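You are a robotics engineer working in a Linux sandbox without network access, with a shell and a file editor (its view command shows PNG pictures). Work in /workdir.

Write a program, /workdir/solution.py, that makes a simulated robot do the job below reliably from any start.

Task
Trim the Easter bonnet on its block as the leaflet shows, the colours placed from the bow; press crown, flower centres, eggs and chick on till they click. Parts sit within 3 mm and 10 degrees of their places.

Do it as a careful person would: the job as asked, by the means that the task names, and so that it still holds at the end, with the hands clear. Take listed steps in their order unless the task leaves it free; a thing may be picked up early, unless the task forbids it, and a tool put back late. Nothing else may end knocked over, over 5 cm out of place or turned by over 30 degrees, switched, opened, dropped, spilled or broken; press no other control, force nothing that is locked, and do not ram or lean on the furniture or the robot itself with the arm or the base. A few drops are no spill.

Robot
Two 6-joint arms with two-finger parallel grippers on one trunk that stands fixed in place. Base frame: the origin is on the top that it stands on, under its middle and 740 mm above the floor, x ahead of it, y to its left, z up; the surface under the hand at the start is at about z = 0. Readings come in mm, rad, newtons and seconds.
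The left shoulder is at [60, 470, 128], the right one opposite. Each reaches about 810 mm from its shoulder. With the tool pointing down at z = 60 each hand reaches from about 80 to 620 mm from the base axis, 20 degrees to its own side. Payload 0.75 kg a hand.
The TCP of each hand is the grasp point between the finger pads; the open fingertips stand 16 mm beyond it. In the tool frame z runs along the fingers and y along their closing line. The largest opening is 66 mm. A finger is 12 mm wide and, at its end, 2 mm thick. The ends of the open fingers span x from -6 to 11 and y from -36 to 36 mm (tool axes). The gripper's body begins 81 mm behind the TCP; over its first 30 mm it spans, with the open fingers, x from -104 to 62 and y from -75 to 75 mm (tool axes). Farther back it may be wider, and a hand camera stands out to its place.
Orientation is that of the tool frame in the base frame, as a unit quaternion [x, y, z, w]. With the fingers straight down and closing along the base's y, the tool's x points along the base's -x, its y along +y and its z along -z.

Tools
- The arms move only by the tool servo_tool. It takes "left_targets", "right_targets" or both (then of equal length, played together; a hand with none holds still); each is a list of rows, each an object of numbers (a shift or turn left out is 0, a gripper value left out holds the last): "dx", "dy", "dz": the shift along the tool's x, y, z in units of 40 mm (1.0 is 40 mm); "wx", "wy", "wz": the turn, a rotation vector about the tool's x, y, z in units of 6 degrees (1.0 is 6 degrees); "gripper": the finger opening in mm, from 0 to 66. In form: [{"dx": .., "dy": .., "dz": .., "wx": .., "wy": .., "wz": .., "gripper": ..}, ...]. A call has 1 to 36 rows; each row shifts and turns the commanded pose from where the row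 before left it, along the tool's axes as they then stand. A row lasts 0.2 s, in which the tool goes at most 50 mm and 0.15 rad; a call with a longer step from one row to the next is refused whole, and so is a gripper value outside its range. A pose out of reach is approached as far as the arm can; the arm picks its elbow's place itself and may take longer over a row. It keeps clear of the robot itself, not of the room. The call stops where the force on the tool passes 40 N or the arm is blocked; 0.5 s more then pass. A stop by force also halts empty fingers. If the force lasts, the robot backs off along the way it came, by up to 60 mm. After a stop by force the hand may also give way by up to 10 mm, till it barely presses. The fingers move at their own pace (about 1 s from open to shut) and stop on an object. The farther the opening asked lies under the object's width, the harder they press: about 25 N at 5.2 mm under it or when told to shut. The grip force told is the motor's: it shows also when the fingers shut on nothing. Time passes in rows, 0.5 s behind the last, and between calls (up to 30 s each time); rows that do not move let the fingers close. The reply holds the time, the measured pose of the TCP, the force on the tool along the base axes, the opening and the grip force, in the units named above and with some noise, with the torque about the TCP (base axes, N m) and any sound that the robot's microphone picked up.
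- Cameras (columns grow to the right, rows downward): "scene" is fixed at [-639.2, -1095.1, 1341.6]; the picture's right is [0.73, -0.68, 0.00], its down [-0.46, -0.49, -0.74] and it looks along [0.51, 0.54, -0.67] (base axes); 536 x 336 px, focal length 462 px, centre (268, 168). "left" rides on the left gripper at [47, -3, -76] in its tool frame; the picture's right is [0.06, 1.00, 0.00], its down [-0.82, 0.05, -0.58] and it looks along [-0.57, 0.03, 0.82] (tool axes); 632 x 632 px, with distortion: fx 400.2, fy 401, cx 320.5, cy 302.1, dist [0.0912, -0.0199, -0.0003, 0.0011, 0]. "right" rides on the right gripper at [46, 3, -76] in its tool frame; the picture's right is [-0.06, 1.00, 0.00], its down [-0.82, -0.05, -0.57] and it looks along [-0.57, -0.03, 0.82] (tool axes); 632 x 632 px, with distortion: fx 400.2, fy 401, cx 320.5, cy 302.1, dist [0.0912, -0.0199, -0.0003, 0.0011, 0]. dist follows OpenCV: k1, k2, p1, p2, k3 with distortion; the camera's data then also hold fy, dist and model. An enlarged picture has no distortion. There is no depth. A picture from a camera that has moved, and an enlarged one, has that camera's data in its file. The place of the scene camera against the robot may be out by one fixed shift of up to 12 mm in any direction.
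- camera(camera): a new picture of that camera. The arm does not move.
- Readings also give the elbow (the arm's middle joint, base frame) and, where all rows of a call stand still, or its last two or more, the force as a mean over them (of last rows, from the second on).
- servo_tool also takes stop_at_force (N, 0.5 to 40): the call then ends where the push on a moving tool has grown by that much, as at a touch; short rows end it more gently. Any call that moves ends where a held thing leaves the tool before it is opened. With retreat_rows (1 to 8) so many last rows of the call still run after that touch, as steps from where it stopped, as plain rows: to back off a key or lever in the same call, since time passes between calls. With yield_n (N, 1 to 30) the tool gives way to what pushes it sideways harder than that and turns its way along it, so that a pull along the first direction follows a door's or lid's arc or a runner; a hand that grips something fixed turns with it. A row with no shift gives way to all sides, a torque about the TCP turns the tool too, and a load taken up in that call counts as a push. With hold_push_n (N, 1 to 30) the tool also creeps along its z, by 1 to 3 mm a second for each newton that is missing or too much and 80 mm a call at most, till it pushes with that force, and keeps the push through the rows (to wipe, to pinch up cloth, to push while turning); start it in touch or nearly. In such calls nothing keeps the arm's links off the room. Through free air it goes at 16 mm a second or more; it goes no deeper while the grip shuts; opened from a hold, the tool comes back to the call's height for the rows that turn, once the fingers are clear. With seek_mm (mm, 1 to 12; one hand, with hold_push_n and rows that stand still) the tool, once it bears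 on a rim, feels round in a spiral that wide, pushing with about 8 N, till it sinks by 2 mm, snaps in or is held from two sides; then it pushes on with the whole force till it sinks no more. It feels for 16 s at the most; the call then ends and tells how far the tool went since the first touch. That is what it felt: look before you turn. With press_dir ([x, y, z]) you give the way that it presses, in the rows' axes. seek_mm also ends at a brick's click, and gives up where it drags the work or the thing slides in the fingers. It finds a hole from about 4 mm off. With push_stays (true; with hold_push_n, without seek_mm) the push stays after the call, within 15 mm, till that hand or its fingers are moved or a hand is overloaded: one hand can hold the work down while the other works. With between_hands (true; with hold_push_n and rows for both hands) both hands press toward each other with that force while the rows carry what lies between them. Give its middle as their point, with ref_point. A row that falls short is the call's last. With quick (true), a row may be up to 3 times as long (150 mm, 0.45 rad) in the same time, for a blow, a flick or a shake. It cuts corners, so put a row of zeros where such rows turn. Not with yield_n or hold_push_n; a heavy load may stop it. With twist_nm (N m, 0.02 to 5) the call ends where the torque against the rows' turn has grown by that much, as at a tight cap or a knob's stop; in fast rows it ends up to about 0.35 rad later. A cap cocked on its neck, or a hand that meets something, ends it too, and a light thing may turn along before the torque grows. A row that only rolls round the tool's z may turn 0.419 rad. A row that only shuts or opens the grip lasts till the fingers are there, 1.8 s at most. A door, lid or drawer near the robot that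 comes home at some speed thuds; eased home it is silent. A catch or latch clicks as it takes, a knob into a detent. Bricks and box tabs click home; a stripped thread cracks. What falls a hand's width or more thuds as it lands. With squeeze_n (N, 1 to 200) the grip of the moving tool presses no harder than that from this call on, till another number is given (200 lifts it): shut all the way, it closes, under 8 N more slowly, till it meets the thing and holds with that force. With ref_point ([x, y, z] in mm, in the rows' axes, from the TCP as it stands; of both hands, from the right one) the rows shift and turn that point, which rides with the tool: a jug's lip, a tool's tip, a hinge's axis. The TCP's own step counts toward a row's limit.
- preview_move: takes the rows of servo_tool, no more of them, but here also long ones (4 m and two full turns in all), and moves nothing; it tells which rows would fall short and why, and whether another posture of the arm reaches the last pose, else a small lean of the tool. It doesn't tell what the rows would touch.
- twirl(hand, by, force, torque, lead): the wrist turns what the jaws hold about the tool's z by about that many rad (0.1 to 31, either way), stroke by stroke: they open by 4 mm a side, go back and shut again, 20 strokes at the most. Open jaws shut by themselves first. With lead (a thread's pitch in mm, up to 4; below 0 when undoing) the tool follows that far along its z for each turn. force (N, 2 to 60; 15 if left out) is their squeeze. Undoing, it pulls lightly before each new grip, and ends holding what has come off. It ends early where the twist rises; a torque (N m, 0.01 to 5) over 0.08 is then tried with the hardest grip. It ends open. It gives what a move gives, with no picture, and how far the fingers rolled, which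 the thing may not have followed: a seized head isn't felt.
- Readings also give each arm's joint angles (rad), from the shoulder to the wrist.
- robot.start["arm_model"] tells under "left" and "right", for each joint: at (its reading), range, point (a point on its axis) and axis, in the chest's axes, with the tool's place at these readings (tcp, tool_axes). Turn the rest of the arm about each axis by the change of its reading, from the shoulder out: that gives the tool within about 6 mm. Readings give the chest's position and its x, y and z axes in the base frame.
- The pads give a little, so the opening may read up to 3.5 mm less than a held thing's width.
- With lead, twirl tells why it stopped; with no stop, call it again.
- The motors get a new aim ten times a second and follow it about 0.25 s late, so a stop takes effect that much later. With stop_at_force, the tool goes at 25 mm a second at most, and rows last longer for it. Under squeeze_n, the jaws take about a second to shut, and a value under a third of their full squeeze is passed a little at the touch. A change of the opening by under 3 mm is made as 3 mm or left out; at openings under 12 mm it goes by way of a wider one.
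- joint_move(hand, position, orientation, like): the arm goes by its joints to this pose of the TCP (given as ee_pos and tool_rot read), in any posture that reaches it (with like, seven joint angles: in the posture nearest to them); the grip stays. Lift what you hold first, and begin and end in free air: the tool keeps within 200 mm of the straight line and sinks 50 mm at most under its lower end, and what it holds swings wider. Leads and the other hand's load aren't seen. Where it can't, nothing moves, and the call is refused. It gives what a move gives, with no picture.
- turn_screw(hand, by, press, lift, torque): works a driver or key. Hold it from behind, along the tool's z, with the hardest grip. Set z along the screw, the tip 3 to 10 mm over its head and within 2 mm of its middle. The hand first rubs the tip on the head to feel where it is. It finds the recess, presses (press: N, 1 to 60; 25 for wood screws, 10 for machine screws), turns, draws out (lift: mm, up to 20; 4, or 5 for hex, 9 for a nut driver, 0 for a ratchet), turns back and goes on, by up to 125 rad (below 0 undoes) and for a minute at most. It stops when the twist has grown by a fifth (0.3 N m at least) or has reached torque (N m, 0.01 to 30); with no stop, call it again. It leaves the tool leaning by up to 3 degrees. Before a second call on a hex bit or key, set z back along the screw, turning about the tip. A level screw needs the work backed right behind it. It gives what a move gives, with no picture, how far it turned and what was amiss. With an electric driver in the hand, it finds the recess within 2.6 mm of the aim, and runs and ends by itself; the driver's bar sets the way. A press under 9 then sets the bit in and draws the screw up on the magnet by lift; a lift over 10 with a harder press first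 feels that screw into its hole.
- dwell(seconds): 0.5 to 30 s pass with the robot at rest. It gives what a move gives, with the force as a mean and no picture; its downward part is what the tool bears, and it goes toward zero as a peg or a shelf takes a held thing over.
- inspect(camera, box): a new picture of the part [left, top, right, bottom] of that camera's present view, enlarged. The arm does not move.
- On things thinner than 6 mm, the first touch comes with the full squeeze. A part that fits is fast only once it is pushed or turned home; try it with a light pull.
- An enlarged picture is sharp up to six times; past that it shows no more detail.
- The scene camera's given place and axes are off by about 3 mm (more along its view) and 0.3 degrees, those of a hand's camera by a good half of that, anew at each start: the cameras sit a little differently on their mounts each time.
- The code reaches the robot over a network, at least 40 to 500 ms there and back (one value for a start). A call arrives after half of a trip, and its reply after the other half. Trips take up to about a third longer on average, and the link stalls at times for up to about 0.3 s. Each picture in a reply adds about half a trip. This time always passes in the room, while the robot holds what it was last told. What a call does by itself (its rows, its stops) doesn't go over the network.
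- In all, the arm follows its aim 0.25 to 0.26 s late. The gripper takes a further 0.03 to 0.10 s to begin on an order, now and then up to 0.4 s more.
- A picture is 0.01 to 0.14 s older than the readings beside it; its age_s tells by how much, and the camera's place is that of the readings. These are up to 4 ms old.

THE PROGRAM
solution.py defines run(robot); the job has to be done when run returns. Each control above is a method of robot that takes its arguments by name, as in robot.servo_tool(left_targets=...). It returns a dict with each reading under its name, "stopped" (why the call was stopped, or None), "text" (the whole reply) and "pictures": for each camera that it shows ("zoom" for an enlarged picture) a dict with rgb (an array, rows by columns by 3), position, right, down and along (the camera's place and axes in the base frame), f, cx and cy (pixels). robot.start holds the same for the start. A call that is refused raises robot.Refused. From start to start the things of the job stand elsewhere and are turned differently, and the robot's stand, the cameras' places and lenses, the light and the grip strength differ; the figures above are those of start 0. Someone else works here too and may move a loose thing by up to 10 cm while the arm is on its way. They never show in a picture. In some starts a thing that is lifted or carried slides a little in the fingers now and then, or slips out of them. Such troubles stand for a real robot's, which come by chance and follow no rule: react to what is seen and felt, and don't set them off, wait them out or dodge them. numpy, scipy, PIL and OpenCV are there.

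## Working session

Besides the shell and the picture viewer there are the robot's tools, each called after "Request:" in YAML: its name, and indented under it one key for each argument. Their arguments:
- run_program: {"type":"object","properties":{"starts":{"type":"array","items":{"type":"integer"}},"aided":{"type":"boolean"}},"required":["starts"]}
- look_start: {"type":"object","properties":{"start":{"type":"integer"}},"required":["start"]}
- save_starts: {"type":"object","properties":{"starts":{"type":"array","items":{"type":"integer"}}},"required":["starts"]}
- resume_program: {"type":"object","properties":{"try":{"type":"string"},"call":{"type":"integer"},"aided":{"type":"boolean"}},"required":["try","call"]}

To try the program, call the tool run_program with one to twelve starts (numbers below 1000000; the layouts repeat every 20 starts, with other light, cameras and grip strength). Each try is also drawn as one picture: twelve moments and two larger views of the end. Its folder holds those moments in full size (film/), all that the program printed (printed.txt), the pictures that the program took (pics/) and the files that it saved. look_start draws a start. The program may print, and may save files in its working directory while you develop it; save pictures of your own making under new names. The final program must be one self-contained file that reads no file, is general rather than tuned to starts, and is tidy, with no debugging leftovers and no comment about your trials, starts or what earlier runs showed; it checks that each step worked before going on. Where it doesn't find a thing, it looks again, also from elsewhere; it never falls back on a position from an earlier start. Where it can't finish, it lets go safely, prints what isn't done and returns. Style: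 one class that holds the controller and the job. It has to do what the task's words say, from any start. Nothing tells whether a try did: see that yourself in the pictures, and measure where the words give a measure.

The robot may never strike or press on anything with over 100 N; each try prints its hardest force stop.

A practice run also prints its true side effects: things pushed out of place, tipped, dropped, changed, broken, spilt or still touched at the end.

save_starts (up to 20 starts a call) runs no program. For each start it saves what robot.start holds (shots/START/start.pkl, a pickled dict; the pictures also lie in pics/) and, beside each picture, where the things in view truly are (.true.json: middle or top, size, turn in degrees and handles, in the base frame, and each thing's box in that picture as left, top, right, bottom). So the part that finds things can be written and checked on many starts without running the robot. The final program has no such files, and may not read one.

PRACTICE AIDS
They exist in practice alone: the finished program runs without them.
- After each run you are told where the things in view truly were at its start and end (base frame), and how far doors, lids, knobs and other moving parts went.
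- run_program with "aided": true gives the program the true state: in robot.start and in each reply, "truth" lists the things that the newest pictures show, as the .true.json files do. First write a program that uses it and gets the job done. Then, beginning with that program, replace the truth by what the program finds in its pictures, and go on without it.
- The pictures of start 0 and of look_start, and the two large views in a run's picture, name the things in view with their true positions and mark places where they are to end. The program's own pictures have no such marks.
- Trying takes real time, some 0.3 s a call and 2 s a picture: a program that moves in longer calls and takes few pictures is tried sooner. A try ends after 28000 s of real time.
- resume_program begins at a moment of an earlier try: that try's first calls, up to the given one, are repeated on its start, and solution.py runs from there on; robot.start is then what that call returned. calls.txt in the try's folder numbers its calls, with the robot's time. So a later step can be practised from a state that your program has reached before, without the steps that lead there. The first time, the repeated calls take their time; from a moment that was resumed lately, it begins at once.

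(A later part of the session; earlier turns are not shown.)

```bash
cd /workdir; cat src/10_kin.py src/20_shapes.py src/40_space.py
```

```text
"""Trim the Easter bonnet.  Lengths are in mm, angles in rad, poses are 4 x 4 matrices in the base frame."""
import re
from collections import Counter
from itertools import product
from types import SimpleNamespace

import cv2
import numpy as np
from scipy.spatial.transform import Rotation

DEG = np.pi / 180
UP = np.array([0., 0., 1.])

# ---------------------------------------------------------------- poses


def spin(axis, angle):
    """Rotation matrices about the x, y or z axis (0, 1, 2) for any array of angles."""
    c, s = np.cos(angle), np.sin(angle)
    i, j = (axis + 1) % 3, (axis + 2) % 3
    rot = np.zeros(np.shape(angle) + (3, 3))
    rot[..., axis, axis] = 1
    rot[..., i, i], rot[..., i, j], rot[..., j, i], rot[..., j, j] = c, -s, s, c
    return rot


def pose(pos=(0, 0, 0), rot=np.eye(3)):
    pos = np.asarray(pos, float)
    out = np.zeros(np.broadcast_shapes(pos.shape[:-1], rot.shape[:-2]) + (4, 4))
    out[..., :3, :3], out[..., :3, 3], out[..., 3, 3] = rot, pos, 1
    return out


def inv(frame):
    return np.linalg.inv(frame)


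def carry(frame, points):
    return points @ np.swapaxes(frame[..., :3, :3], -1, -2) + frame[..., None, :3, 3]


def shifted(frame, step):
    return pose(frame[..., :3, 3] + step, frame[..., :3, :3])


def turn(vector):
    return cv2.Rodrigues(np.asarray(vector, float))[0]


def nudged(frame, step):
    """The frame shifted by step[:3] and turned about its own origin by step[3:], both in base axes."""
    return pose(frame[:3, 3] + step[:3], turn(step[3:]) @ frame[:3, :3])


def gap(frame, start):
    """The step that nudges start into frame."""
    rot = Rotation.from_matrix(frame[:3, :3] @ start[:3, :3].T)
    return np.r_[frame[:3, 3] - start[:3, 3], rot.as_rotvec()]


def wrap(angle, period=2 * np.pi):
    return (angle + period / 2) % period - period / 2


def heading(vector):
    return np.arctan2(vector[..., 1], vector[..., 0])


def norm(vectors):
    return np.linalg.norm(vectors, axis=-1)


def unit(vectors):
    return vectors / norm(vectors)[..., None]


def angle_between(frames, frame):
    return np.arccos(np.clip((np.sum(frames[..., :3, :3] * frame[..., :3, :3], (-2, -1)) - 1) / 2, -1, 1))


def tilt(frame):
    return np.arccos(np.clip(frame[..., 2, 2], -1, 1))


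def downward(yaw, lean=0.):
    """Tool axes with the fingers down, leaning ahead along the heading yaw, and the camera behind them."""
    return spin(2, yaw) @ spin(1, np.pi - np.asarray(lean))


# ---------------------------------------------------------------- arms

HANDS = ("left", "right")
SHOULDER = {"left": np.array([60., 470., 128.]), "right": np.array([60., -470., 128.])}
UPPER_ARM, FOREARM, HAND_LENGTH = np.array([59.5, 0., 300.]), 300., 199.8
JOINT_LOW = np.array([-2.9, -1.7, 0.42, -2.9, 0.3, -2.88])
JOINT_HIGH = np.array([2.9, 1.17, 3.0, 2.9, 2.1, 2.88])


def links(hand, q):
    """Pose of the TCP, and each joint's axis and a point on it, at the joint angles q."""
    waist = spin(2, q[..., 0])
    upper = waist @ spin(1, q[..., 1])
    fore = upper @ spin(1, q[..., 2])
    rolled = fore @ spin(2, q[..., 3])
    bent = rolled @ spin(1, q[..., 4])
    elbow = SHOULDER[hand] + upper @ UPPER_ARM
    wrist = elbow + FOREARM * fore[..., 2]
    shoulder = np.broadcast_to(SHOULDER[hand], elbow.shape)
    axes = np.stack([waist[..., 2], waist[..., 1], waist[..., 1], fore[..., 2], rolled[..., 1], bent[..., 2]], -2)
    points = np.stack([shoulder, shoulder, elbow, wrist, wrist, wrist], -2)
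    return pose(wrist + HAND_LENGTH * bent[..., 2], bent @ spin(2, q[..., 5])), axes, points


def joints(hand, tool):
    """Joint angles (elbow up, wrist bent forward) for poses of the TCP; NaN where they are too far."""
    wrist = tool[..., :3, 3] - HAND_LENGTH * tool[..., :3, 2] - SHOULDER[hand]
    upper, crank = norm(UPPER_ARM), np.arctan2(UPPER_ARM[0], UPPER_ARM[2])
    cos = (norm(wrist) ** 2 - upper ** 2 - FOREARM ** 2) / (2 * upper * FOREARM)
    bend = np.arccos(np.where(np.abs(cos) <= 1, cos, np.nan))
    rise = np.arctan2(norm(wrist[..., :2]), wrist[..., 2])
    rise = rise - np.arctan2(FOREARM * np.sin(bend), upper + FOREARM * np.cos(bend))
    rest = np.swapaxes(spin(2, heading(wrist)) @ spin(1, rise + bend), -1, -2) @ tool[..., :3, :3]
    return np.stack([heading(wrist), rise - crank, bend + crank, heading(rest[..., 2]), tilt(rest),
                     np.arctan2(rest[..., 2, 1], -rest[..., 2, 0])], -1)


# ---------------------------------------------------------------- shapes of the parts
# Each part's frame has its origin in the middle of its underside and z along its bore.


def circle(radius, z, count=48, at=(0, 0)):
    angle = np.arange(count) * 2 * np.pi / count
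    return np.c_[at[0] + radius * np.cos(angle), at[1] + radius * np.sin(angle), np.full(count, float(z))]


def lathe(profile, count=36, at=(0, 0)):
    return np.vstack([circle(radius, z, count, at) for radius, z in profile])


def ball(centre, radii):
    return lathe([(np.sin(a), np.cos(a)) for a in np.linspace(0.1, np.pi - 0.1, 12)], 24) * radii + centre


def crease(radius, z, facing=(0, 1)):
    """A circular edge, seen from the side that its face (outward, upward) is turned to."""
    return circle(radius, z), circle(*facing)


def shape(solids, creases, radius, height, period=0., marks=()):
    """Convex solids by colour (None is the part's own), sharp circles, and the turn that leaves the part alike."""
    return SimpleNamespace(solids=solids, creases=creases, radius=radius, height=height, period=period, marks=marks)


def squashed(form, across, share):
    """The shape pressed to that share of its width along the direction across."""
    press = np.eye(3) - (1 - share) * np.outer(across, across)
    return shape({tint: [solid @ press for solid in solids] for tint, solids in form.solids.items()},
                 [(ring @ press, faces) for ring, faces in form.creases], form.radius, form.height, form.period, form.marks)


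def cup(dish, root, slope, length, curl, widths, radius, height):
    """A disc with six petals; the first one points along x."""
    along, inward = np.array([np.cos(slope), 0, np.sin(slope)]), np.array([-np.sin(slope), 0, np.cos(slope)])
    stations = [0.1, 0.3, 0.45, 0.6, 0.72, 0.82, 0.9, 0.96, 1.]
    petal = np.array([[root, side * width, 0] + along * station * length + inward * (layer + curl * (side * width) ** 2)
                      for station, width in zip(stations, widths) for side in (-1, 0, 1) for layer in (0, 0.3)])
    solids = [petal @ spin(2, k * np.pi / 3).T for k in range(6)] + [lathe(dish)]
    return shape({None: solids}, [crease(2.65, FLOOR)], radius, height, np.pi / 3)


def tube(outer, inner, height):
    stave = np.array([[r * np.cos(a), r * np.sin(a), z] for r in (outer, inner) for a in (-0.11, 0, 0.11)
                      for z in (0, height)])
    staves = [stave @ spin(2, k * np.pi / 15).T for k in range(30)]
    return shape({None: staves}, [crease(inner, height), crease(outer, height)], outer, height)


def pin(angle, foot, top, orbit):
    at = (orbit * np.cos(angle), orbit * np.sin(angle))
    return lathe([(2, foot), (2, top - 2.2), (0.9, top)], 12, at)


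def bow_loop(side):
    return np.array([[83.2 + end * half, side * y, z] for end in (-1, 1) for half, y in ((5.4, 10.6), (1.8, 0)) for z in (2, 6.8)])


BLOCK_TOP, SHEET, DECK, FLOOR, CROWN_TOP, ORBIT = 40.2, 2.4, 3., 1.8, 33.1, 66.
STEM_TOP, PEG_TOP, CROWN_PIN_TOP = 25., 19.7, 51.5
HEAD, EYES = np.array([1.9, 0, 31.1]), np.array([[10., -4.7, 34.2], [10., 4.7, 34.2]])
BEAK = np.array([[12., -1.2, 30.4], [12., 0, 30.4], [12., 1.2, 30.4], [13.2, -0.6, 30.2], [13.2, 0.6, 30.2], [14.2, 0, 30]])
SHAPES = {
    "block": shape({None: [lathe([(78, 0), (78, 35.9), (74.4, 39.5)], 120), lathe([(21.1, 40), (21.1, 55), (10, 67)])]},
                   [crease(76.2, 37.7)], 78., 67.),
    "brim": shape({None: [lathe([(95, 0), (95, SHEET)], 150)], "red": [bow_loop(-1), bow_loop(1)],
                   "darker": [pin((20 + 60 * k) * DEG, 6, STEM_TOP if k % 2 else PEG_TOP, ORBIT) for k in range(6)]},
                  [crease(21, 17.4), crease(23.5, 17.4)], 95., 26., 2 * np.pi),
    "crown": shape({None: [lathe([(27.5, 0), (27.5, 25.4), (25.4, CROWN_TOP)], 60)], "darker": [pin(0, 35, CROWN_PIN_TOP, 0)]},
                   [crease(25.4, CROWN_TOP)], 27.5, 52.),
    "band": tube(31.1, 28.2, 13.1),
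    "leaf": cup([(19.5, 0), (22.3, 4.5)], 18.9, 0.739, 15.1, -0.004, [11.4, 11, 10.3, 8.9, 7.4, 5.7, 3.9, 2.1, 0.6], 30., 12.),
    "large": cup([(13.5, 0), (17, 6)], 11.5, 0.842, 21.1, 0.004, [8.5, 9, 8.9, 10.3, 9.6, 8.3, 6.6, 4.5, 1.7], 25.5, 17.),
    "small": cup([(8.7, 0), (11, 6)], 8.2, 1.085, 17.9, 0.01, [5.3, 6.4, 5.8, 6.7, 6.2, 5.4, 4.3, 2.9, 1.1], 16.5, 17.),
    "centre": shape({None: [lathe([(6, 0), (7.3, 3.6), (7.8, 9.1), (8.1, 14.9), (7.9, 20.4), (6.6, 24)])]},
                    [crease(6.6, 24), crease(6, 0, (0, -1))], 8., 24.),
    "egg": shape({None: [lathe([(6.5, 0), (10, 3.4), (12.1, 8.1), (12.7, 13.6), (12.1, 18.7), (10.4, 23.8), (8.2, 28.2),
                                (5.5, 31.6), (0.2, 33.9)])]},
                 [crease(12.5, 13.5, (1, 0)), crease(12.5, 16, (1, 0)), crease(6.5, 0, (0, -1))], 12.7, 34.,
                 marks=[crease(12.5, 14.8, (1, 0))]),
    "nest": shape({None: [lathe([(12, 0), (17.9, 2.5), (21.8, 5.6), (22.4, 8), (19.2, 12.5)])]},
                  [crease(2.7, 2.1), crease(16.8, 12.5)], 22.5, 13.),
    "chick": shape({None: [lathe([(8, 0), (11.3, 3.5), (13.2, 9), (13.9, 15), (11.7, 21), (7, 26)]), ball(HEAD, 9.4),
                           ball([0, 11.9, 14.5], [6.5, 2.2, 4.2]), ball([0, -11.9, 14.5], [6.5, 2.2, 4.2])]},
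                   [crease(8, 0, (0, -1))], 13.5, 40., 2 * np.pi)}
RIM = shape({None: SHAPES["brim"].solids[None]}, [], 95., SHEET)
BLOCK_FACE = shape({None: [circle(77, 0)]}, [], 77., 0)
CROWN_HEAD = shape({None: [lathe([(27.5, 13.1), (27.5, 25.4), (25.4, CROWN_TOP)], 60)]}, [], 27.5, CROWN_TOP)
FINGERTIP = np.array([3.7, 0., 17.])    # between the very ends of the fingers, in the tool frame


def finger_section(back):
    """Corners of a finger's cross-section that far back from its end, with y counted from the end's inner face."""
    return np.array([[x, y, FINGERTIP[2] - back] for x in (-1.1 - 0.384 * back, 8.5 + 0.203 * back)
                     for y in (0.109 * back, 1.8 + 0.435 * back)])


def fingers(opening, backs=(0, 20, 40, 60)):
    finger = np.vstack([finger_section(back) for back in backs]) + [0, opening / 2, 0]
    return shape({None: [finger, finger * [1, -1, 1]]}, [], 0, 0)

# ---------------------------------------------------------------- room to move

CELL, CORNER, CELLS = 2.5, np.array([-300., -900.]), (420, 760)
GRID = CORNER + CELL * np.stack(np.meshgrid(*map(np.arange, CELLS), indexing="ij"), -1)
TIERS = np.array([0, 5, 10, 17, 26, 40, 54, 68, 85, 105, 130, 170, 220, 290, 380, 600])
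CLUTTER_HEIGHT, SLAT_HEIGHT, FOOT_HEIGHT, RACK_HEIGHT, RACK_PIN_HEIGHT = 68., 40., 32., 10., 17.
BACK = 480.     # beyond this x, what isn't bare table may be the standing leaflet


def paint(heights, points, height, combine=np.maximum):
    """Raise (or lower) the map to that height within the convex hull of the points."""
    hull = cv2.convexHull(np.float32((points[:, 1::-1] - CORNER[::-1]) / CELL))
    mask = cv2.fillConvexPoly(np.zeros(CELLS, np.uint8), np.int32(hull * 16), 1, shift=4) > 0
    heights[mask] = combine(heights[mask], height)


def smooth(mask, *passes):
    for operation, size in passes:
        mask = cv2.morphologyEx(np.uint8(mask), operation, np.ones(size))
    return mask > 0


def count_colours(views, things):
    """For each cell, in how many pictures it is bare, brown, anything but bare, behind a part, or wood a little higher up."""
    ground, counts = np.dstack([GRID, np.zeros(CELLS)]), np.zeros((6, *CELLS), np.uint8)
    for view in views:
        sight = ground - view.frame[:3, 3]
        steep = (sight @ view.frame[:3, 2] > 0.6 * norm(sight)) & (view.frame[2, 3] > 0.35 * norm(sight))
        pixels, masked = project(view, ground[steep]), altered(view)
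        for thing in things:
            hide(masked, SHAPES[thing.kind], thing.frame, 5)
        plain, labels = labels_at(view, pixels), labels_at(masked, pixels)
        above = labels_at(masked, project(view, ground[steep] + UP * SLAT_HEIGHT / 2))
        page = (labels_at(altered(view, label=view.glare), pixels) == 1) & (ground[steep, 0] > BACK)
        counts[:, steep] += [(plain == LABEL["table"]) & ~page, labels == LABEL["brown"],
                             ~np.isin(labels, [LABEL["table"], LABEL["dark"]]), labels != plain,
                             above == LABEL["wood"], above != LABEL["dark"]]
    return counts


def chart_room(views, things):
    """Height map of all that isn't a part of the job, by where the pictures show bare table; and the y of the left wall."""
    bare, brown, other, shaded, wood, seen = count_colours(views, things)
    free = smooth((bare > 0.1 * other) | (shaded > 0) & (other == 0), (cv2.MORPH_OPEN, (2, 2)), (cv2.MORPH_CLOSE, (2, 2)))
    slats = smooth((wood > 0.6 * seen) & (wood > 1), (cv2.MORPH_OPEN, (2, 2)), (cv2.MORPH_DILATE, (5, 5)))
    heights = np.where(free, slats * SLAT_HEIGHT, CLUTTER_HEIGHT)
    strips = smooth((brown > 0.5 * other) & ~free, (cv2.MORPH_OPEN, (4, 4)), (cv2.MORPH_CLOSE, (1, 25)))
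    count, blobs = cv2.connectedComponents(np.uint8(strips))
    for k in range(1, count):
        centre, sides, angle = cv2.minAreaRect(np.float32(GRID[blobs == k]))
        if 200 < max(sides) < 330 and 25 < min(sides) < 60 and centre[0] > 350:
            rack = standing([*centre, 0], angle * DEG + np.pi / 2 * (sides[1] > sides[0]))
            corners = np.array([[x, y, 0] for x in (-1, 1) for y in (-1, 1)])
            paint(heights, carry(rack, corners * [310 - max(sides) / 2, 28, 0]), RACK_HEIGHT, np.minimum)
            paint(heights, carry(rack, corners * [149, 19, 0]), RACK_HEIGHT)
            for along in np.arange(-2.5, 3) * 51.6:
                paint(heights, carry(rack, circle(1.5, 0, 8, (along, 0))), RACK_PIN_HEIGHT)
    wall = smooth((heights >= CLUTTER_HEIGHT) & (GRID[..., 0] > BACK), (cv2.MORPH_OPEN, (17, 5)))
    foot = np.min(np.where(wall, GRID[..., 0], 750), 0, keepdims=True)
    beyond = GRID[..., 0] - cv2.morphologyEx(foot, cv2.MORPH_OPEN, np.ones((1, 17)))
    heights = np.where(beyond > -12, np.maximum(heights * (beyond < -5), 1.75 * (beyond + 16)), heights)
    left_wall = GRID[smooth(free, (cv2.MORPH_OPEN, (9, 9)))][:, 1].max()
    heights[GRID[..., 1] > left_wall] = 900
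    for shoulder in SHOULDER.values():
        paint(heights, circle(135, 0, at=shoulder), FOOT_HEIGHT, np.minimum)
        paint(heights, circle(115, 0, at=shoulder), 140)    # the robot lets its hand come no nearer to the arm's foot
        paint(heights, circle(62, 0, at=shoulder), 170)
    paint(heights, circle(45, 0), 54)
    paint(heights, circle(22, 0), 900)
    return heights, left_wall


def distance_field(heights):
    """For each tier and cell, how far the nearest thing on the map is; below zero inside of one."""
    field = np.full((len(TIERS), *CELLS), 250, np.float32)
    for k, tier in enumerate(TIERS):
        solid = np.uint8(heights >= max(tier, 1))
        outside, inside = (cv2.distanceTransform(mask, cv2.DIST_L2, 5) for mask in (1 - solid, solid))
        level = np.maximum(CELL * (outside - inside - 0.5 + solid), np.where(solid, tier - heights, 0))
        for j in range(k, len(TIERS)):
            field[j] = np.minimum(field[j], np.hypot(np.maximum(level, 0), TIERS[j] - tier) if j > k else level)
    return field


def posts_of(thing):
    """Upright cylinders (x, y, radius, top, foot) that hold the thing between them and reach down through the table."""
    form = SHAPES[thing.kind]
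    if tilt(thing.frame) > 0.5:
        spine = carry(thing.frame, np.outer([0.3, 0.5, 0.7], UP * form.height))
        return np.array([(x, y, form.radius, levels(thing.kind, thing.frame).max(), -np.inf) for x, y, _ in spine])
    if thing.kind == "brim":
        rows = [(0, 0, 95, SHEET), (0, 0, 23.5, 17.4), (83, 0, 10, 7)]
        rows += [(*solid[-12:, :2].mean(0), 2.5, solid[-1, 2]) for solid in form.solids["darker"]]
    else:
        rows = {"block": [(0, 0, 78, BLOCK_TOP), (0, 0, 21, 67)], "crown": [(0, 0, 27.5, CROWN_TOP), (0, 0, 2.5, CROWN_PIN_TOP)]
                }.get(thing.kind, [(0, 0, form.radius, form.height)])
    rows = np.array(rows, float)
    tops = carry(thing.frame, rows[:, [0, 1, 3]])
    return np.c_[tops[:, :2], rows[:, 2], tops[:, 2] + rows[:, 2] * np.sin(tilt(thing.frame)), np.full(len(rows), -np.inf)]


def cell_of(points):
    return tuple(np.moveaxis(np.clip(np.rint((points[..., :2] - CORNER) / CELL).astype(int), 0, np.array(CELLS) - 1), -1, 0))


def hand_balls(opening):
    """Balls (x, y, z, radius) in the tool frame that cover the hand, with more to spare the farther back they are."""
    balls = [(0, 0, -130, 50), (0, 0, -200, 55), (-102, 0, -102, 9), (-80, 0, -119, 26)]
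    for side in (-1, 1):
        for back in (0, 5, 11, 19, 30, 44):
            section = finger_section(back) + [0, opening / 2, 0]
            points = [*section[1::2], section[1::2].mean(0), *(section[::2] if back < 10 else [])]
            balls += [(x, side * y, z, 0.08 * back) for x, y, z in points]
        balls += [(x, side * (opening / 2 + 20), -52, 18) for x in (-16, 18)]
        balls += [(0, side * 55, -92, 32), (0, side * 18, -92, 32)]
        balls += [(x, side * 10, z, 8) for x, z in ((42, -74), (60, -74), (60, -90))]
        balls += [(x, side * 28, z, 9) for x, z in ((-60, -102), (-81, -102), (-102, -102), (-102, -136))]
    return np.array(balls)


def clearance(room, points, radii=0.):
    """How far sets of balls stay off the things on the map and the posts."""
    row, column = cell_of(points)
    level = np.interp(points[..., 2], TIERS[:-1], np.arange(len(TIERS) - 1))
    below, above = (room.field[level.astype(int) + k, row, column] for k in (0, 1))
    free = below + (above - below) * (level % 1)
    low, high = points.reshape(-1, 3).min(0) - 60, points.reshape(-1, 3).max(0) + 60
    for x, y, radius, top, foot in room.posts:
        if low[0] - radius < x < high[0] + radius and low[1] - radius < y < high[1] + radius and top > low[2]:
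            out = np.hypot(points[..., 0] - x, points[..., 1] - y) - radius
            up = np.maximum(points[..., 2] - top, foot - points[..., 2])
            free = np.minimum(free, np.where((out > 0) & (up > 0), np.hypot(out, up), np.maximum(out, up)))
    return np.min(free - radii, -1)


def leeway_in(room, tools, balls):
    """How far the balls on a tool at these poses stay off all things and the table, which fingertips may come near."""
    if len(tools) > 1000:
        return np.concatenate([leeway_in(room, tools[k:k + 1000], balls) for k in range(0, len(tools), 1000)])
    points = carry(tools, balls[:, :3])
    return np.minimum(clearance(room, points, balls[:, 3]), np.min(points[..., 2] - balls[:, 3] + 5 * (balls[:, 3] < 3), -1))
```

```bash
cd /workdir; cat src/30_vision.py src/45_grips.py
```

```text
# ---------------------------------------------------------------- pictures

TABLE_RGB = np.array([106., 122., 133.])
SHADES = 16     # steps to a grey level in a kept picture
# Stretches of log(red / green) and log(blue / green), counted from the table's, that each colour covers.
HUES = {"table": (-0.03, 0.02, 0.03, -0.03), "white": (0.14, -0.12, 0.2, -0.2), "blue": (-0.085, 0.09, -0.36, 0.23),
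        "purple": (0.28, 0.36, 0.48, 0.72), "lilac": (0.25, 0.1, 0.36, 0.29), "pink": (0.42, 0., 0.68, 0.07),
        "red": (0.95, 0.15, 1.25, 0.35), "orange": (0.66, -0.58, 0.8, -0.92), "brown": (0.37, -0.24, 0.5, -0.42),
        "wood": (0.36, -0.42, 0.5, -0.62), "straw": (0.23, -0.43, 0.29, -0.7), "gold": (0.3, -0.92, 0.32, -1.3),
        "green": (-0.1, -0.34, -0.5, -0.59), "lime": (-0.28, -0.56, -0.47, -0.7)}
LABEL = {name: k for k, name in enumerate([*HUES, "dark"])}
AKIN = {"green": ["lime"], "lime": ["green"], "wood": ["brown"], "brown": ["wood"]}
# What rims, stripes and shaded sides look like.
FRINGE = {"straw": ["white"], "gold": ["straw"], "wood": ["straw"], "orange": ["brown", "red", "white"], "blue": ["white"],
          "lime": ["white"], "lilac": ["pink"], "purple": ["lilac"]}


def hue_table(burnt):
    """The nearest colour for each hue; where the picture's red is burnt out, a pixel may be redder than it seems."""
    grid = np.stack(np.meshgrid(*[np.arange(-160, 160) / 100] * 2, indexing="ij"), -1)
    away = []
    for name, ends in HUES.items():
        start, span = np.array(ends[:2]), np.subtract(ends[2:], ends[:2])
        off = grid - start - np.clip((grid - start) @ span / (span @ span), 0, 1)[..., None] * span
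        off[..., 0] /= np.where(burnt & (off[..., 0] < 0), 5, 1)
        away.append(norm(off) + (burnt and name in ("blue", "purple", "brown", "wood", "green", "lime")))
    return np.argmin(away, 0).astype(np.uint8)


HUE_TABLES = np.array([hue_table(False), hue_table(True)])


def table_colour(pictures):
    """The table's colour in one camera's pictures: the most common bluish tint between the picture's top and the fingers."""
    pixels = np.vstack([cv2.blur(p["rgb"], (5, 5))[:200:4, ::4].reshape(-1, 3) for p in pictures]).astype(float)
    pixels = pixels[(pixels.mean(1) > 0.6 * np.median(pixels.mean(1))) & (pixels.max(1) < 248)]
    blue = np.log((pixels[:, 2] + 8) / (pixels[:, 0] + 8))
    return np.median(pixels[np.abs(blue - np.percentile(blue, 80)) < 0.08], 0)


def given_frame(picture):
    left, _, right = np.linalg.svd(np.array([picture["right"], picture["down"], picture["along"]], float).T)
    return pose(picture["position"], left @ right)


def make_view(picture, table):
    rgb = cv2.GaussianBlur(picture["rgb"].astype(np.float32), (0, 0), 0.7) * np.float32(TABLE_RGB / table)
    log = np.log(cv2.GaussianBlur(rgb, (0, 0), 0.7) + 8) - np.float32(np.log(TABLE_RGB + 8))
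    red, blue = log[..., 0] - log[..., 1], log[..., 2] - log[..., 1]
    burnt = cv2.blur(picture["rgb"], (3, 3)) > 242
    label = HUE_TABLES[(burnt[..., 0].astype(int), *np.clip(np.array([red, blue]) * 100 + 160.5, 0, 319).astype(int))]
    label[(label <= LABEL["white"]) & (log.mean(2) < -0.8)] = LABEL["dark"]
    return SimpleNamespace(rgb=np.uint16(rgb * SHADES), label=label, glare=burnt.all(-1), frame=given_frame(picture),
                           size=np.array(label.shape[::-1]), focal=np.array([picture["f"], picture.get("fy", picture["f"])]),
                           centre=np.array([picture["cx"], picture["cy"]]) - 0.5,
                           dist=np.array(picture.get("dist", np.zeros(5)), float))


def altered(view, **changes):
    return SimpleNamespace(**{**vars(view), "label": view.label.copy(), **changes})


def project(view, points):
    local = (points - view.frame[:3, 3]) @ view.frame[:3, :3]
    x, y = np.moveaxis(local[..., :2] / np.maximum(local[..., 2:], 1.), -1, 0)
    k1, k2, p1, p2 = view.dist[:4]
    r2 = np.minimum(x * x + y * y, 2.)
    gain = 1 + k1 * r2 + k2 * r2 * r2
    return np.stack([x * gain + 2 * p1 * x * y + p2 * (r2 + 2 * x * x),
                     y * gain + 2 * p2 * x * y + p1 * (r2 + 2 * y * y)], -1) * view.focal + view.centre


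def at_height(view, pixel, z):
    """Where the ray through a pixel meets the level z; None if it doesn't."""
    matrix = np.array([[view.focal[0], 0, view.centre[0]], [0, view.focal[1], view.centre[1]], [0, 0, 1]])
    ray = view.frame[:3, :3] @ np.r_[cv2.undistortPoints(np.array([[pixel]], float), matrix, view.dist)[0, 0], 1]
    return view.frame[:3, 3] + ray * (z - view.frame[2, 3]) / ray[2] if ray[2] < -0.2 * norm(ray) else None


def colours_at(view, pixels):
    """The picture's colours at these rows of pixels."""
    return cv2.remap(view.rgb, *np.moveaxis(np.float32(pixels), -1, 0), cv2.INTER_LINEAR, None, cv2.BORDER_REPLICATE) / SHADES


def labels_at(view, pixels):
    """Colour labels at the pixels; what lies off the picture counts as dark, like the fingers."""
    index = np.rint(pixels).astype(int)
    inside = ((index >= 0) & (index < view.size)).all(-1)
    index = np.where(inside[..., None], index, 0)
    return np.where(inside, view.label[index[..., 1], index[..., 0]], LABEL["dark"])


def is_colour(labels, colour, fringe=False):
    names = [colour, *AKIN.get(colour, []), *(FRINGE.get(colour, []) if fringe else [])]
    return np.isin(np.arange(len(LABEL)), [LABEL[name] for name in names])[labels]


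def outline(view, solids, frame):
    """Points of the part, with their picture normals, along the outline that convex solids have together."""
    points, normals, pixels, polygons = [], [], [], []
    for solid in solids:
        flat = project(view, carry(frame, solid))
        hull = cv2.convexHull(flat.astype(np.float32), returnPoints=False)[:, 0]
        after = np.roll(hull, -1)
        side = flat[after] - flat[hull]
        length = norm(side) + 1e-9
        inside = (np.abs(flat - view.size / 2) < view.size).all(1)
        ends = np.r_[0, np.cumsum(length * (inside[hull] & inside[after]) + 1e-9)]
        count = int(np.clip(ends[-1] / 3, 8, 240))
        walked = (np.arange(count) + 0.5) * ends[-1] / count
        k = np.searchsorted(ends, walked) - 1
        share = ((walked - ends[k]) / length[k])[:, None]
        points.append(solid[hull[k]] * (1 - share) + solid[after[k]] * share)
        pixels.append(flat[hull[k]] + side[k] * share)
        normals.append(side[k, ::-1] * [1, -1] / length[k, None])
        polygons.append(np.rint(np.clip(flat[hull], -4000, 4000) * 16).astype(np.int32))
    points, normals, pixels = np.vstack(points), np.vstack(normals), np.vstack(pixels)
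    covered = np.zeros(view.label.shape, np.uint8)
    for polygon in polygons:
        cv2.fillConvexPoly(covered, polygon, 1, shift=4)
    beyond = np.clip(np.rint(pixels + 2 * normals), 0, view.size - 1).astype(int)
    free = covered[beyond[:, 1], beyond[:, 0]] == 0
    return points[free], normals[free]


def facing(view, ring, frame):
    points, faces = ring
    sight = carry(inv(frame), view.frame[None, :3, 3]) - points
    return np.sum(sight * faces, 1) > 0.3 * norm(sight)


def find_edges(view, points, normals, reach, colour):
    """Look along each normal for an edge: one that leaves the colour (or a "darker" thing), else the sharpest.

    Returns the pixels found, where one was found, and where the picture was clear enough to tell."""
    start = project(view, points)
    step = max(0.5, reach / 12)
    offsets = np.arange(-np.ceil(reach / step) - 6, np.ceil(reach / step) + 7) * step
    line = start[:, None] + normals[:, None] * offsets[:, None]
    profile = colours_at(view, line)
    slope = norm(profile[:, 2:] - profile[:, :-2]) / (2 * step)
    before, peak, after = slope[:, 4:-6], slope[:, 5:-5], slope[:, 6:-4]
    score = np.minimum(peak, 12 + peak / 4) * ((peak >= before) & (peak > after) & (peak > 2.5))
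    score = score / (1 + (offsets[6:-6] / reach) ** 2)
    labels = labels_at(view, line)
    dark = labels == LABEL["dark"]
    hidden = dark[:, 11:-1] & dark[:, 12:] | dark[:, :-12] & dark[:, 1:-11]
    hidden &= colour != "dark"
    if colour in ("dark", "darker"):
        score = score * ((profile[:, 7:-5] - profile[:, 5:-7]).sum(-1) > 0)
    elif colour:
        own = is_colour(labels, colour, True).astype(float)
        inner = (own[:, :-12] + own[:, 2:-10] + own[:, 4:-8]) / 3
        outer = (own[:, 8:-4] + own[:, 10:-2] + own[:, 12:]) / 3
        score = score * np.minimum(1, 1.5 * inner) * (1 - 0.85 * outer)
    rows, best = np.arange(len(start)), score.argmax(1)
    before, peak, after = before[rows, best], peak[rows, best], after[rows, best]
    offset = offsets[6:-6][best] + step * np.clip((before - after) / np.minimum(2 * (before - 2 * peak + after), -1e-6), -1, 1)
    found = (score[rows, best] > 0.6) & ~hidden[rows, best]
    return start + normals * offset[:, None], found, found | ~hidden[:, hidden.shape[1] // 2]


def match_edges(view, form, colour, frame, reach):
    """Rows of [point of the part, picture normal, pixel found, is of the outline], and the outline's clear length."""
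    rows, clear = [np.zeros((0, 8))], 0
    for tint, solids in form.solids.items():
        points, normals = outline(view, solids, frame)
        if len(points) and (tint is None or reach <= 8):
            pixels, found, seen = find_edges(view, carry(frame, points), normals, reach, tint or colour)
            rows.append(np.c_[points, normals, pixels, np.full(len(points), tint is None)][found])
            clear += seen.sum() * (tint is None)
    scale = view.focal[0] / norm(frame[:3, 3] - view.frame[:3, 3])
    for ring in form.creases if reach <= 4 else ():
        flat = project(view, carry(frame, ring[0]))
        along = np.roll(flat, -1, 0) - np.roll(flat, 1, 0)
        keep = facing(view, ring, frame)
        keep &= np.arange(len(keep)) % max(1, int(5 / np.mean(norm(along)) + 0.5)) == 0
        if keep.any() and scale > 1.5:
            normals = along[keep, ::-1] * [1, -1] / (norm(along[keep])[:, None] + 1e-9)
            pixels, found, _ = find_edges(view, carry(frame, ring[0][keep]), normals, min(reach, 0.8 * scale), None)
            rows.append(np.c_[ring[0][keep], normals, pixels, np.zeros(keep.sum())][found])
    return np.vstack(rows), clear


def misfit(view, rows, frame):
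    """How far the matched edges lie off the part's, and how that changes with a nudge of the part."""
    points = carry(frame, rows[:, :3])
    across = np.sum(project(view, points + np.vstack([np.zeros(3), np.eye(3) / 100])[:, None]) * rows[:, 3:5], -1)
    pull = (across[1:] - across[0]).T * 100
    return np.sum(rows[:, 5:7] * rows[:, 3:5], 1) - across[0], np.c_[pull, np.cross(points - frame[:3, 3], pull)]


def fit(views, form, colour, frame, slack, reaches=(8, 4, 2.5, 2)):
    """Lay the part's edges on those of the pictures, letting its pose give by about slack (three shifts, three turns).

    Returns its pose, the information on that, the share of the clear outline that fits, and how many points do."""
    prior, firmness = frame, np.diag(1 / np.square(slack))
    for reach in reaches:
        matches = [match_edges(view, form, colour, frame, reach) for view in views]
        for width in (reach / 2, reach / 4, reach / 5):
            information, pull, good = np.zeros((6, 6)), firmness @ gap(prior, frame), 0
            for view, (rows, _) in zip(views, matches):
                error, slope = misfit(view, rows, frame)
                weight = min(1, 50 / (len(rows) + 1)) / (width ** 2 + error ** 2) * width ** 2 / (width ** 2 + error ** 2)
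                information += slope.T @ (slope * weight[:, None])
                pull += slope.T @ (error * weight)
                good += np.sum((np.abs(error) < 1.) * rows[:, 7])
            frame = nudged(frame, np.linalg.solve(information + firmness, pull))
    return SimpleNamespace(frame=frame, information=information, points=good,
                           share=good / (sum(clear for _, clear in matches) + 3))


def search(view, form, colour, stances, around):
    """Slide the part's silhouette over the picture, by up to around mm from each of these poses (all at one spot).

    Returns the best agreement (from -1 to 1) for each of them, and the pose that has it."""
    middle = carry(stances[0], np.array([[0, 0, form.height / 2]]))[0]
    sight = middle - view.frame[:3, 3]
    grain = max(form.radius, form.height / 2) / 20
    axes = np.linalg.qr(np.c_[sight, view.frame[:3, :2]])[0]
    axes = (axes * np.sign(axes[:, 0] @ sight))[:, [1, 2, 0]]
    half, margin = 30, int(around / grain) + 1
    lens = SimpleNamespace(frame=pose(view.frame[:3, 3], axes), focal=norm(sight) / grain, centre=half, dist=np.zeros(5))
    steps = np.arange(-half - margin, half + margin + 1) * grain
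    labels = labels_at(view, project(view, middle + steps[:, None] * axes[:, 0] + steps[:, None, None] * axes[:, 1]))
    clear = np.float32(labels != LABEL["dark"])
    own = np.float32(is_colour(labels, colour))
    exact = np.float32(labels == LABEL[colour])
    scores, frames = [], []
    for stance in stances:
        body = np.zeros((2 * half + 1,) * 2, np.uint8)
        for solid in form.solids[None]:
            hull = cv2.convexHull(np.float32(project(lens, carry(stance, solid))))
            cv2.fillConvexPoly(body, np.int32(hull * 16), 1, shift=4)
        body = cv2.erode(body, np.ones((2, 2)), anchor=(0, 0)) & cv2.erode(body, np.ones((2, 2)), anchor=(1, 1))
        rim = np.float32(cv2.dilate(body, np.ones((7, 7))) - body)
        body = np.float32(body)
        overlap = lambda image, mask: cv2.matchTemplate(image, mask / mask.sum(), cv2.TM_CCORR)
        score = overlap(own * 0.8 + exact * 0.2 + (1 - clear) * 0.55, body) - 0.5 * overlap(own + (1 - clear) * 0.3, rim)
        for ring in form.marks:
            mark = np.zeros_like(body)
            dots = np.rint(project(lens, carry(stance, ring[0][facing(view, ring, stance)]))).astype(int)
            mark[dots[:, 1], dots[:, 0]] = 1
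            if len(dots):
                score += 0.3 * overlap(clear - own, mark)
        row, column = np.unravel_index(score.argmax(), score.shape)
        ray = sight + ((column - margin) * axes[:, 0] + (row - margin) * axes[:, 1]) * grain
        scores.append(score.max())
        frames.append(shifted(stance, ray * sight[2] / ray[2] - sight))
    return np.array(scores), np.array(frames)


def meeting(views, points):
    """Where the cameras' rays through their points (views by cases by 3) meet, and by how much they miss each other."""
    rays = unit(points - np.array([view.frame[None, :3, 3] for view in views]))
    across = np.eye(3) * 1.003 - rays[..., None] * rays[..., None, :]
    place = np.linalg.solve(across.sum(0), (across @ points[..., None]).sum(0))
    return place[..., 0], norm((across @ (points[..., None] - place))[..., 0]).max(0)


# ---------------------------------------------------------------- grips and paths

# Height on the upright part where the pads meet it, how far the fingertips reach past that, and its width there.
GRIPS = {"brim": (11, 6, 47), "crown": (18, 6, 55), "band": (7, 4.5, 62), "nest": (7.5, 4.5, 45), "leaf": (10, 6, 60),
         "large": (13, 4, 51), "small": (16, 3.8, 33), "egg": (13.6, 6, 25.4), "centre": (20, 4, 16), "chick": (15, 5.5, 28)}
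NOTCH_GRIPS = {"leaf": (8, 5, 53), "large": (14, 5, 48), "small": (15, 5, 31)}     # for a cup that lies on its face
SOFT = {"leaf": 0.92, "egg": 0.905, "chick": 0.86}    # felt squashes, holes and all: it is pinched to this share of its width
CUPS = ("leaf", "large", "small")
LYING = {"egg": 100 * DEG, "centre": 86 * DEG, "chick": 97 * DEG}    # how far they tilt when they lie on the table
LEANS = np.array([0, 12, -12, 23, -23, 34, -34, 41, -41, 46, -46, 51, -51, 56, -56]) * DEG
MAX_LEAN, SEAT_LEAN, HOVER, WIDEST = 57 * DEG, 25 * DEG, 50., 66.


def upturned(kind, frame):
    return kind in CUPS and tilt(frame) > 115 * DEG


def grips(kind, frame):
    """Poses of the TCP from which the fingers can take the part, and how wide it is between them."""
    (height, depth, width), axis = GRIPS[kind], frame[:3, 2]
    if upturned(kind, frame):
        ways = [(*frame[:3, :3] @ way, *NOTCH_GRIPS[kind]) for way in circle(1, 0, 12)[1::2]]
    elif kind in CUPS or abs(axis[2]) > 0.8:
        count = 6 if kind in CUPS else 4 if kind == "chick" else 24
        ways = [(*frame[:3, :3] @ way, height, depth, width) for way in circle(1, 0, count)]
    else:
        level, length = np.cross(UP, axis) / norm(axis[:2]), SHAPES[kind].height
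        ways = [(*level * side, min(height, 13.6), 4, width) for side in (-1, 1)]
        ways += [(*axis * side, length / 2, 4, length) for side in (-1, 1) if kind in ROLLING]
    leans = LEANS if kind in ROLLING or tilt(frame) > 0.3 else LEANS[:7]
    ways, lean = np.repeat(ways, len(leans), 0), np.tile(leans, len(ways))
    across, (height, depth, width) = ways[:, :3], ways[:, 3:].T
    rot = spin(2, heading(across) - np.pi / 2) @ spin(0, np.arcsin(np.clip(across[:, 2], -1, 1))) @ downward(0, lean)
    tips = frame[:3, 3] + axis * height[:, None] + rot[..., 2] * depth[:, None]
    tips[:, 2] = np.maximum(tips[:, 2], max(levels(kind, frame).min(), 0) + 1.5 + 4.8 * np.abs(np.sin(lean)))
    return pose(tips - rot @ FINGERTIP, rot), width


def rides(thing, host):
    """Whether the loose thing lies in or on that cup."""
    off = middle(thing.kind, thing.frame) - middle(host.kind, host.frame)
    return host.kind in CUPS and not thing.step and off[2] > 1 and norm(off[:2]) < SHAPES[host.kind].radius + 4


def tipped(kind, frame, tip, place, yaws):
    """The part brought to that tilt by the shortest way, turned to these headings, and set down at the place."""
    twists = np.arange(6) * np.pi / 3 if upturned(kind, frame) else [heading(frame[2, :3] * [-1, 1, 1])]
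    return np.concatenate([rested(kind, place, yaws, tip, twist) for twist in twists])


def variants(kind, frame):
    """The poses in which the part is just as right as in this one."""
    period = SHAPES[kind].period if kind != "brim" and SHAPES[kind].period else np.pi / 12
    return frame @ pose(rot=spin(2, np.arange(round(2 * np.pi / period)) * period))


def most_like(frames, frame):
    return frames[np.argmin(angle_between(frames, frame))]


def astride(width, spare=8):
    return np.minimum(width + spare, WIDEST)


def leeway(hand, q, wall):
    """How far the arm is from its joints' limits, or (at 250 mm to the rad) from the trunk and the wall on the left."""
    shoulder, way = SHOULDER[hand][:2], np.stack([np.cos(q[..., 0]), np.sin(q[..., 0])], -1)
    elbow = UPPER_ARM[2] * np.sin(q[..., 1])
    wrist = elbow + UPPER_ARM[0] * np.cos(q[..., 1]) + FOREARM * np.sin(q[..., 1] + q[..., 2])
    by_trunk = norm(shoulder + way * np.minimum(-way @ shoulder, wrist)[..., None]) - 75
    by_wall = wall - shoulder[1] - np.maximum(elbow * way[..., 1], wrist * way[..., 1]) - 50
    by_limits = np.minimum(q - JOINT_LOW, JOINT_HIGH - q).min(-1)
    return np.nan_to_num(np.minimum(by_limits, np.minimum(by_trunk, by_wall) / 250), nan=-1)


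def lean_of(tools):
    return np.pi - tilt(tools)


def between(start, end, count=9):
    step = gap(end, start)
    return np.array([nudged(start, step * share) for share in np.linspace(0, 1, count)])


def strides(hand, path):
    """How long each step of a joint path is, with turns counted at 330 mm to the rad."""
    tools = links(hand, path)[0]
    return np.maximum(norm(np.diff(tools[:, :3, 3], axis=0)), 330 * angle_between(tools[1:], tools[:-1])) + 1e-6


def part_points(kind):
    """Points all over the part, close enough together that no pin gets between them."""
    form = SHAPES[kind]
    if kind == "brim":
        return circle(form.radius, 0, 30)
    return lathe([(form.radius * 0.35, 0), (form.radius * 0.7, 0), (form.radius, form.height / 2), (0, form.height)], 10)
```

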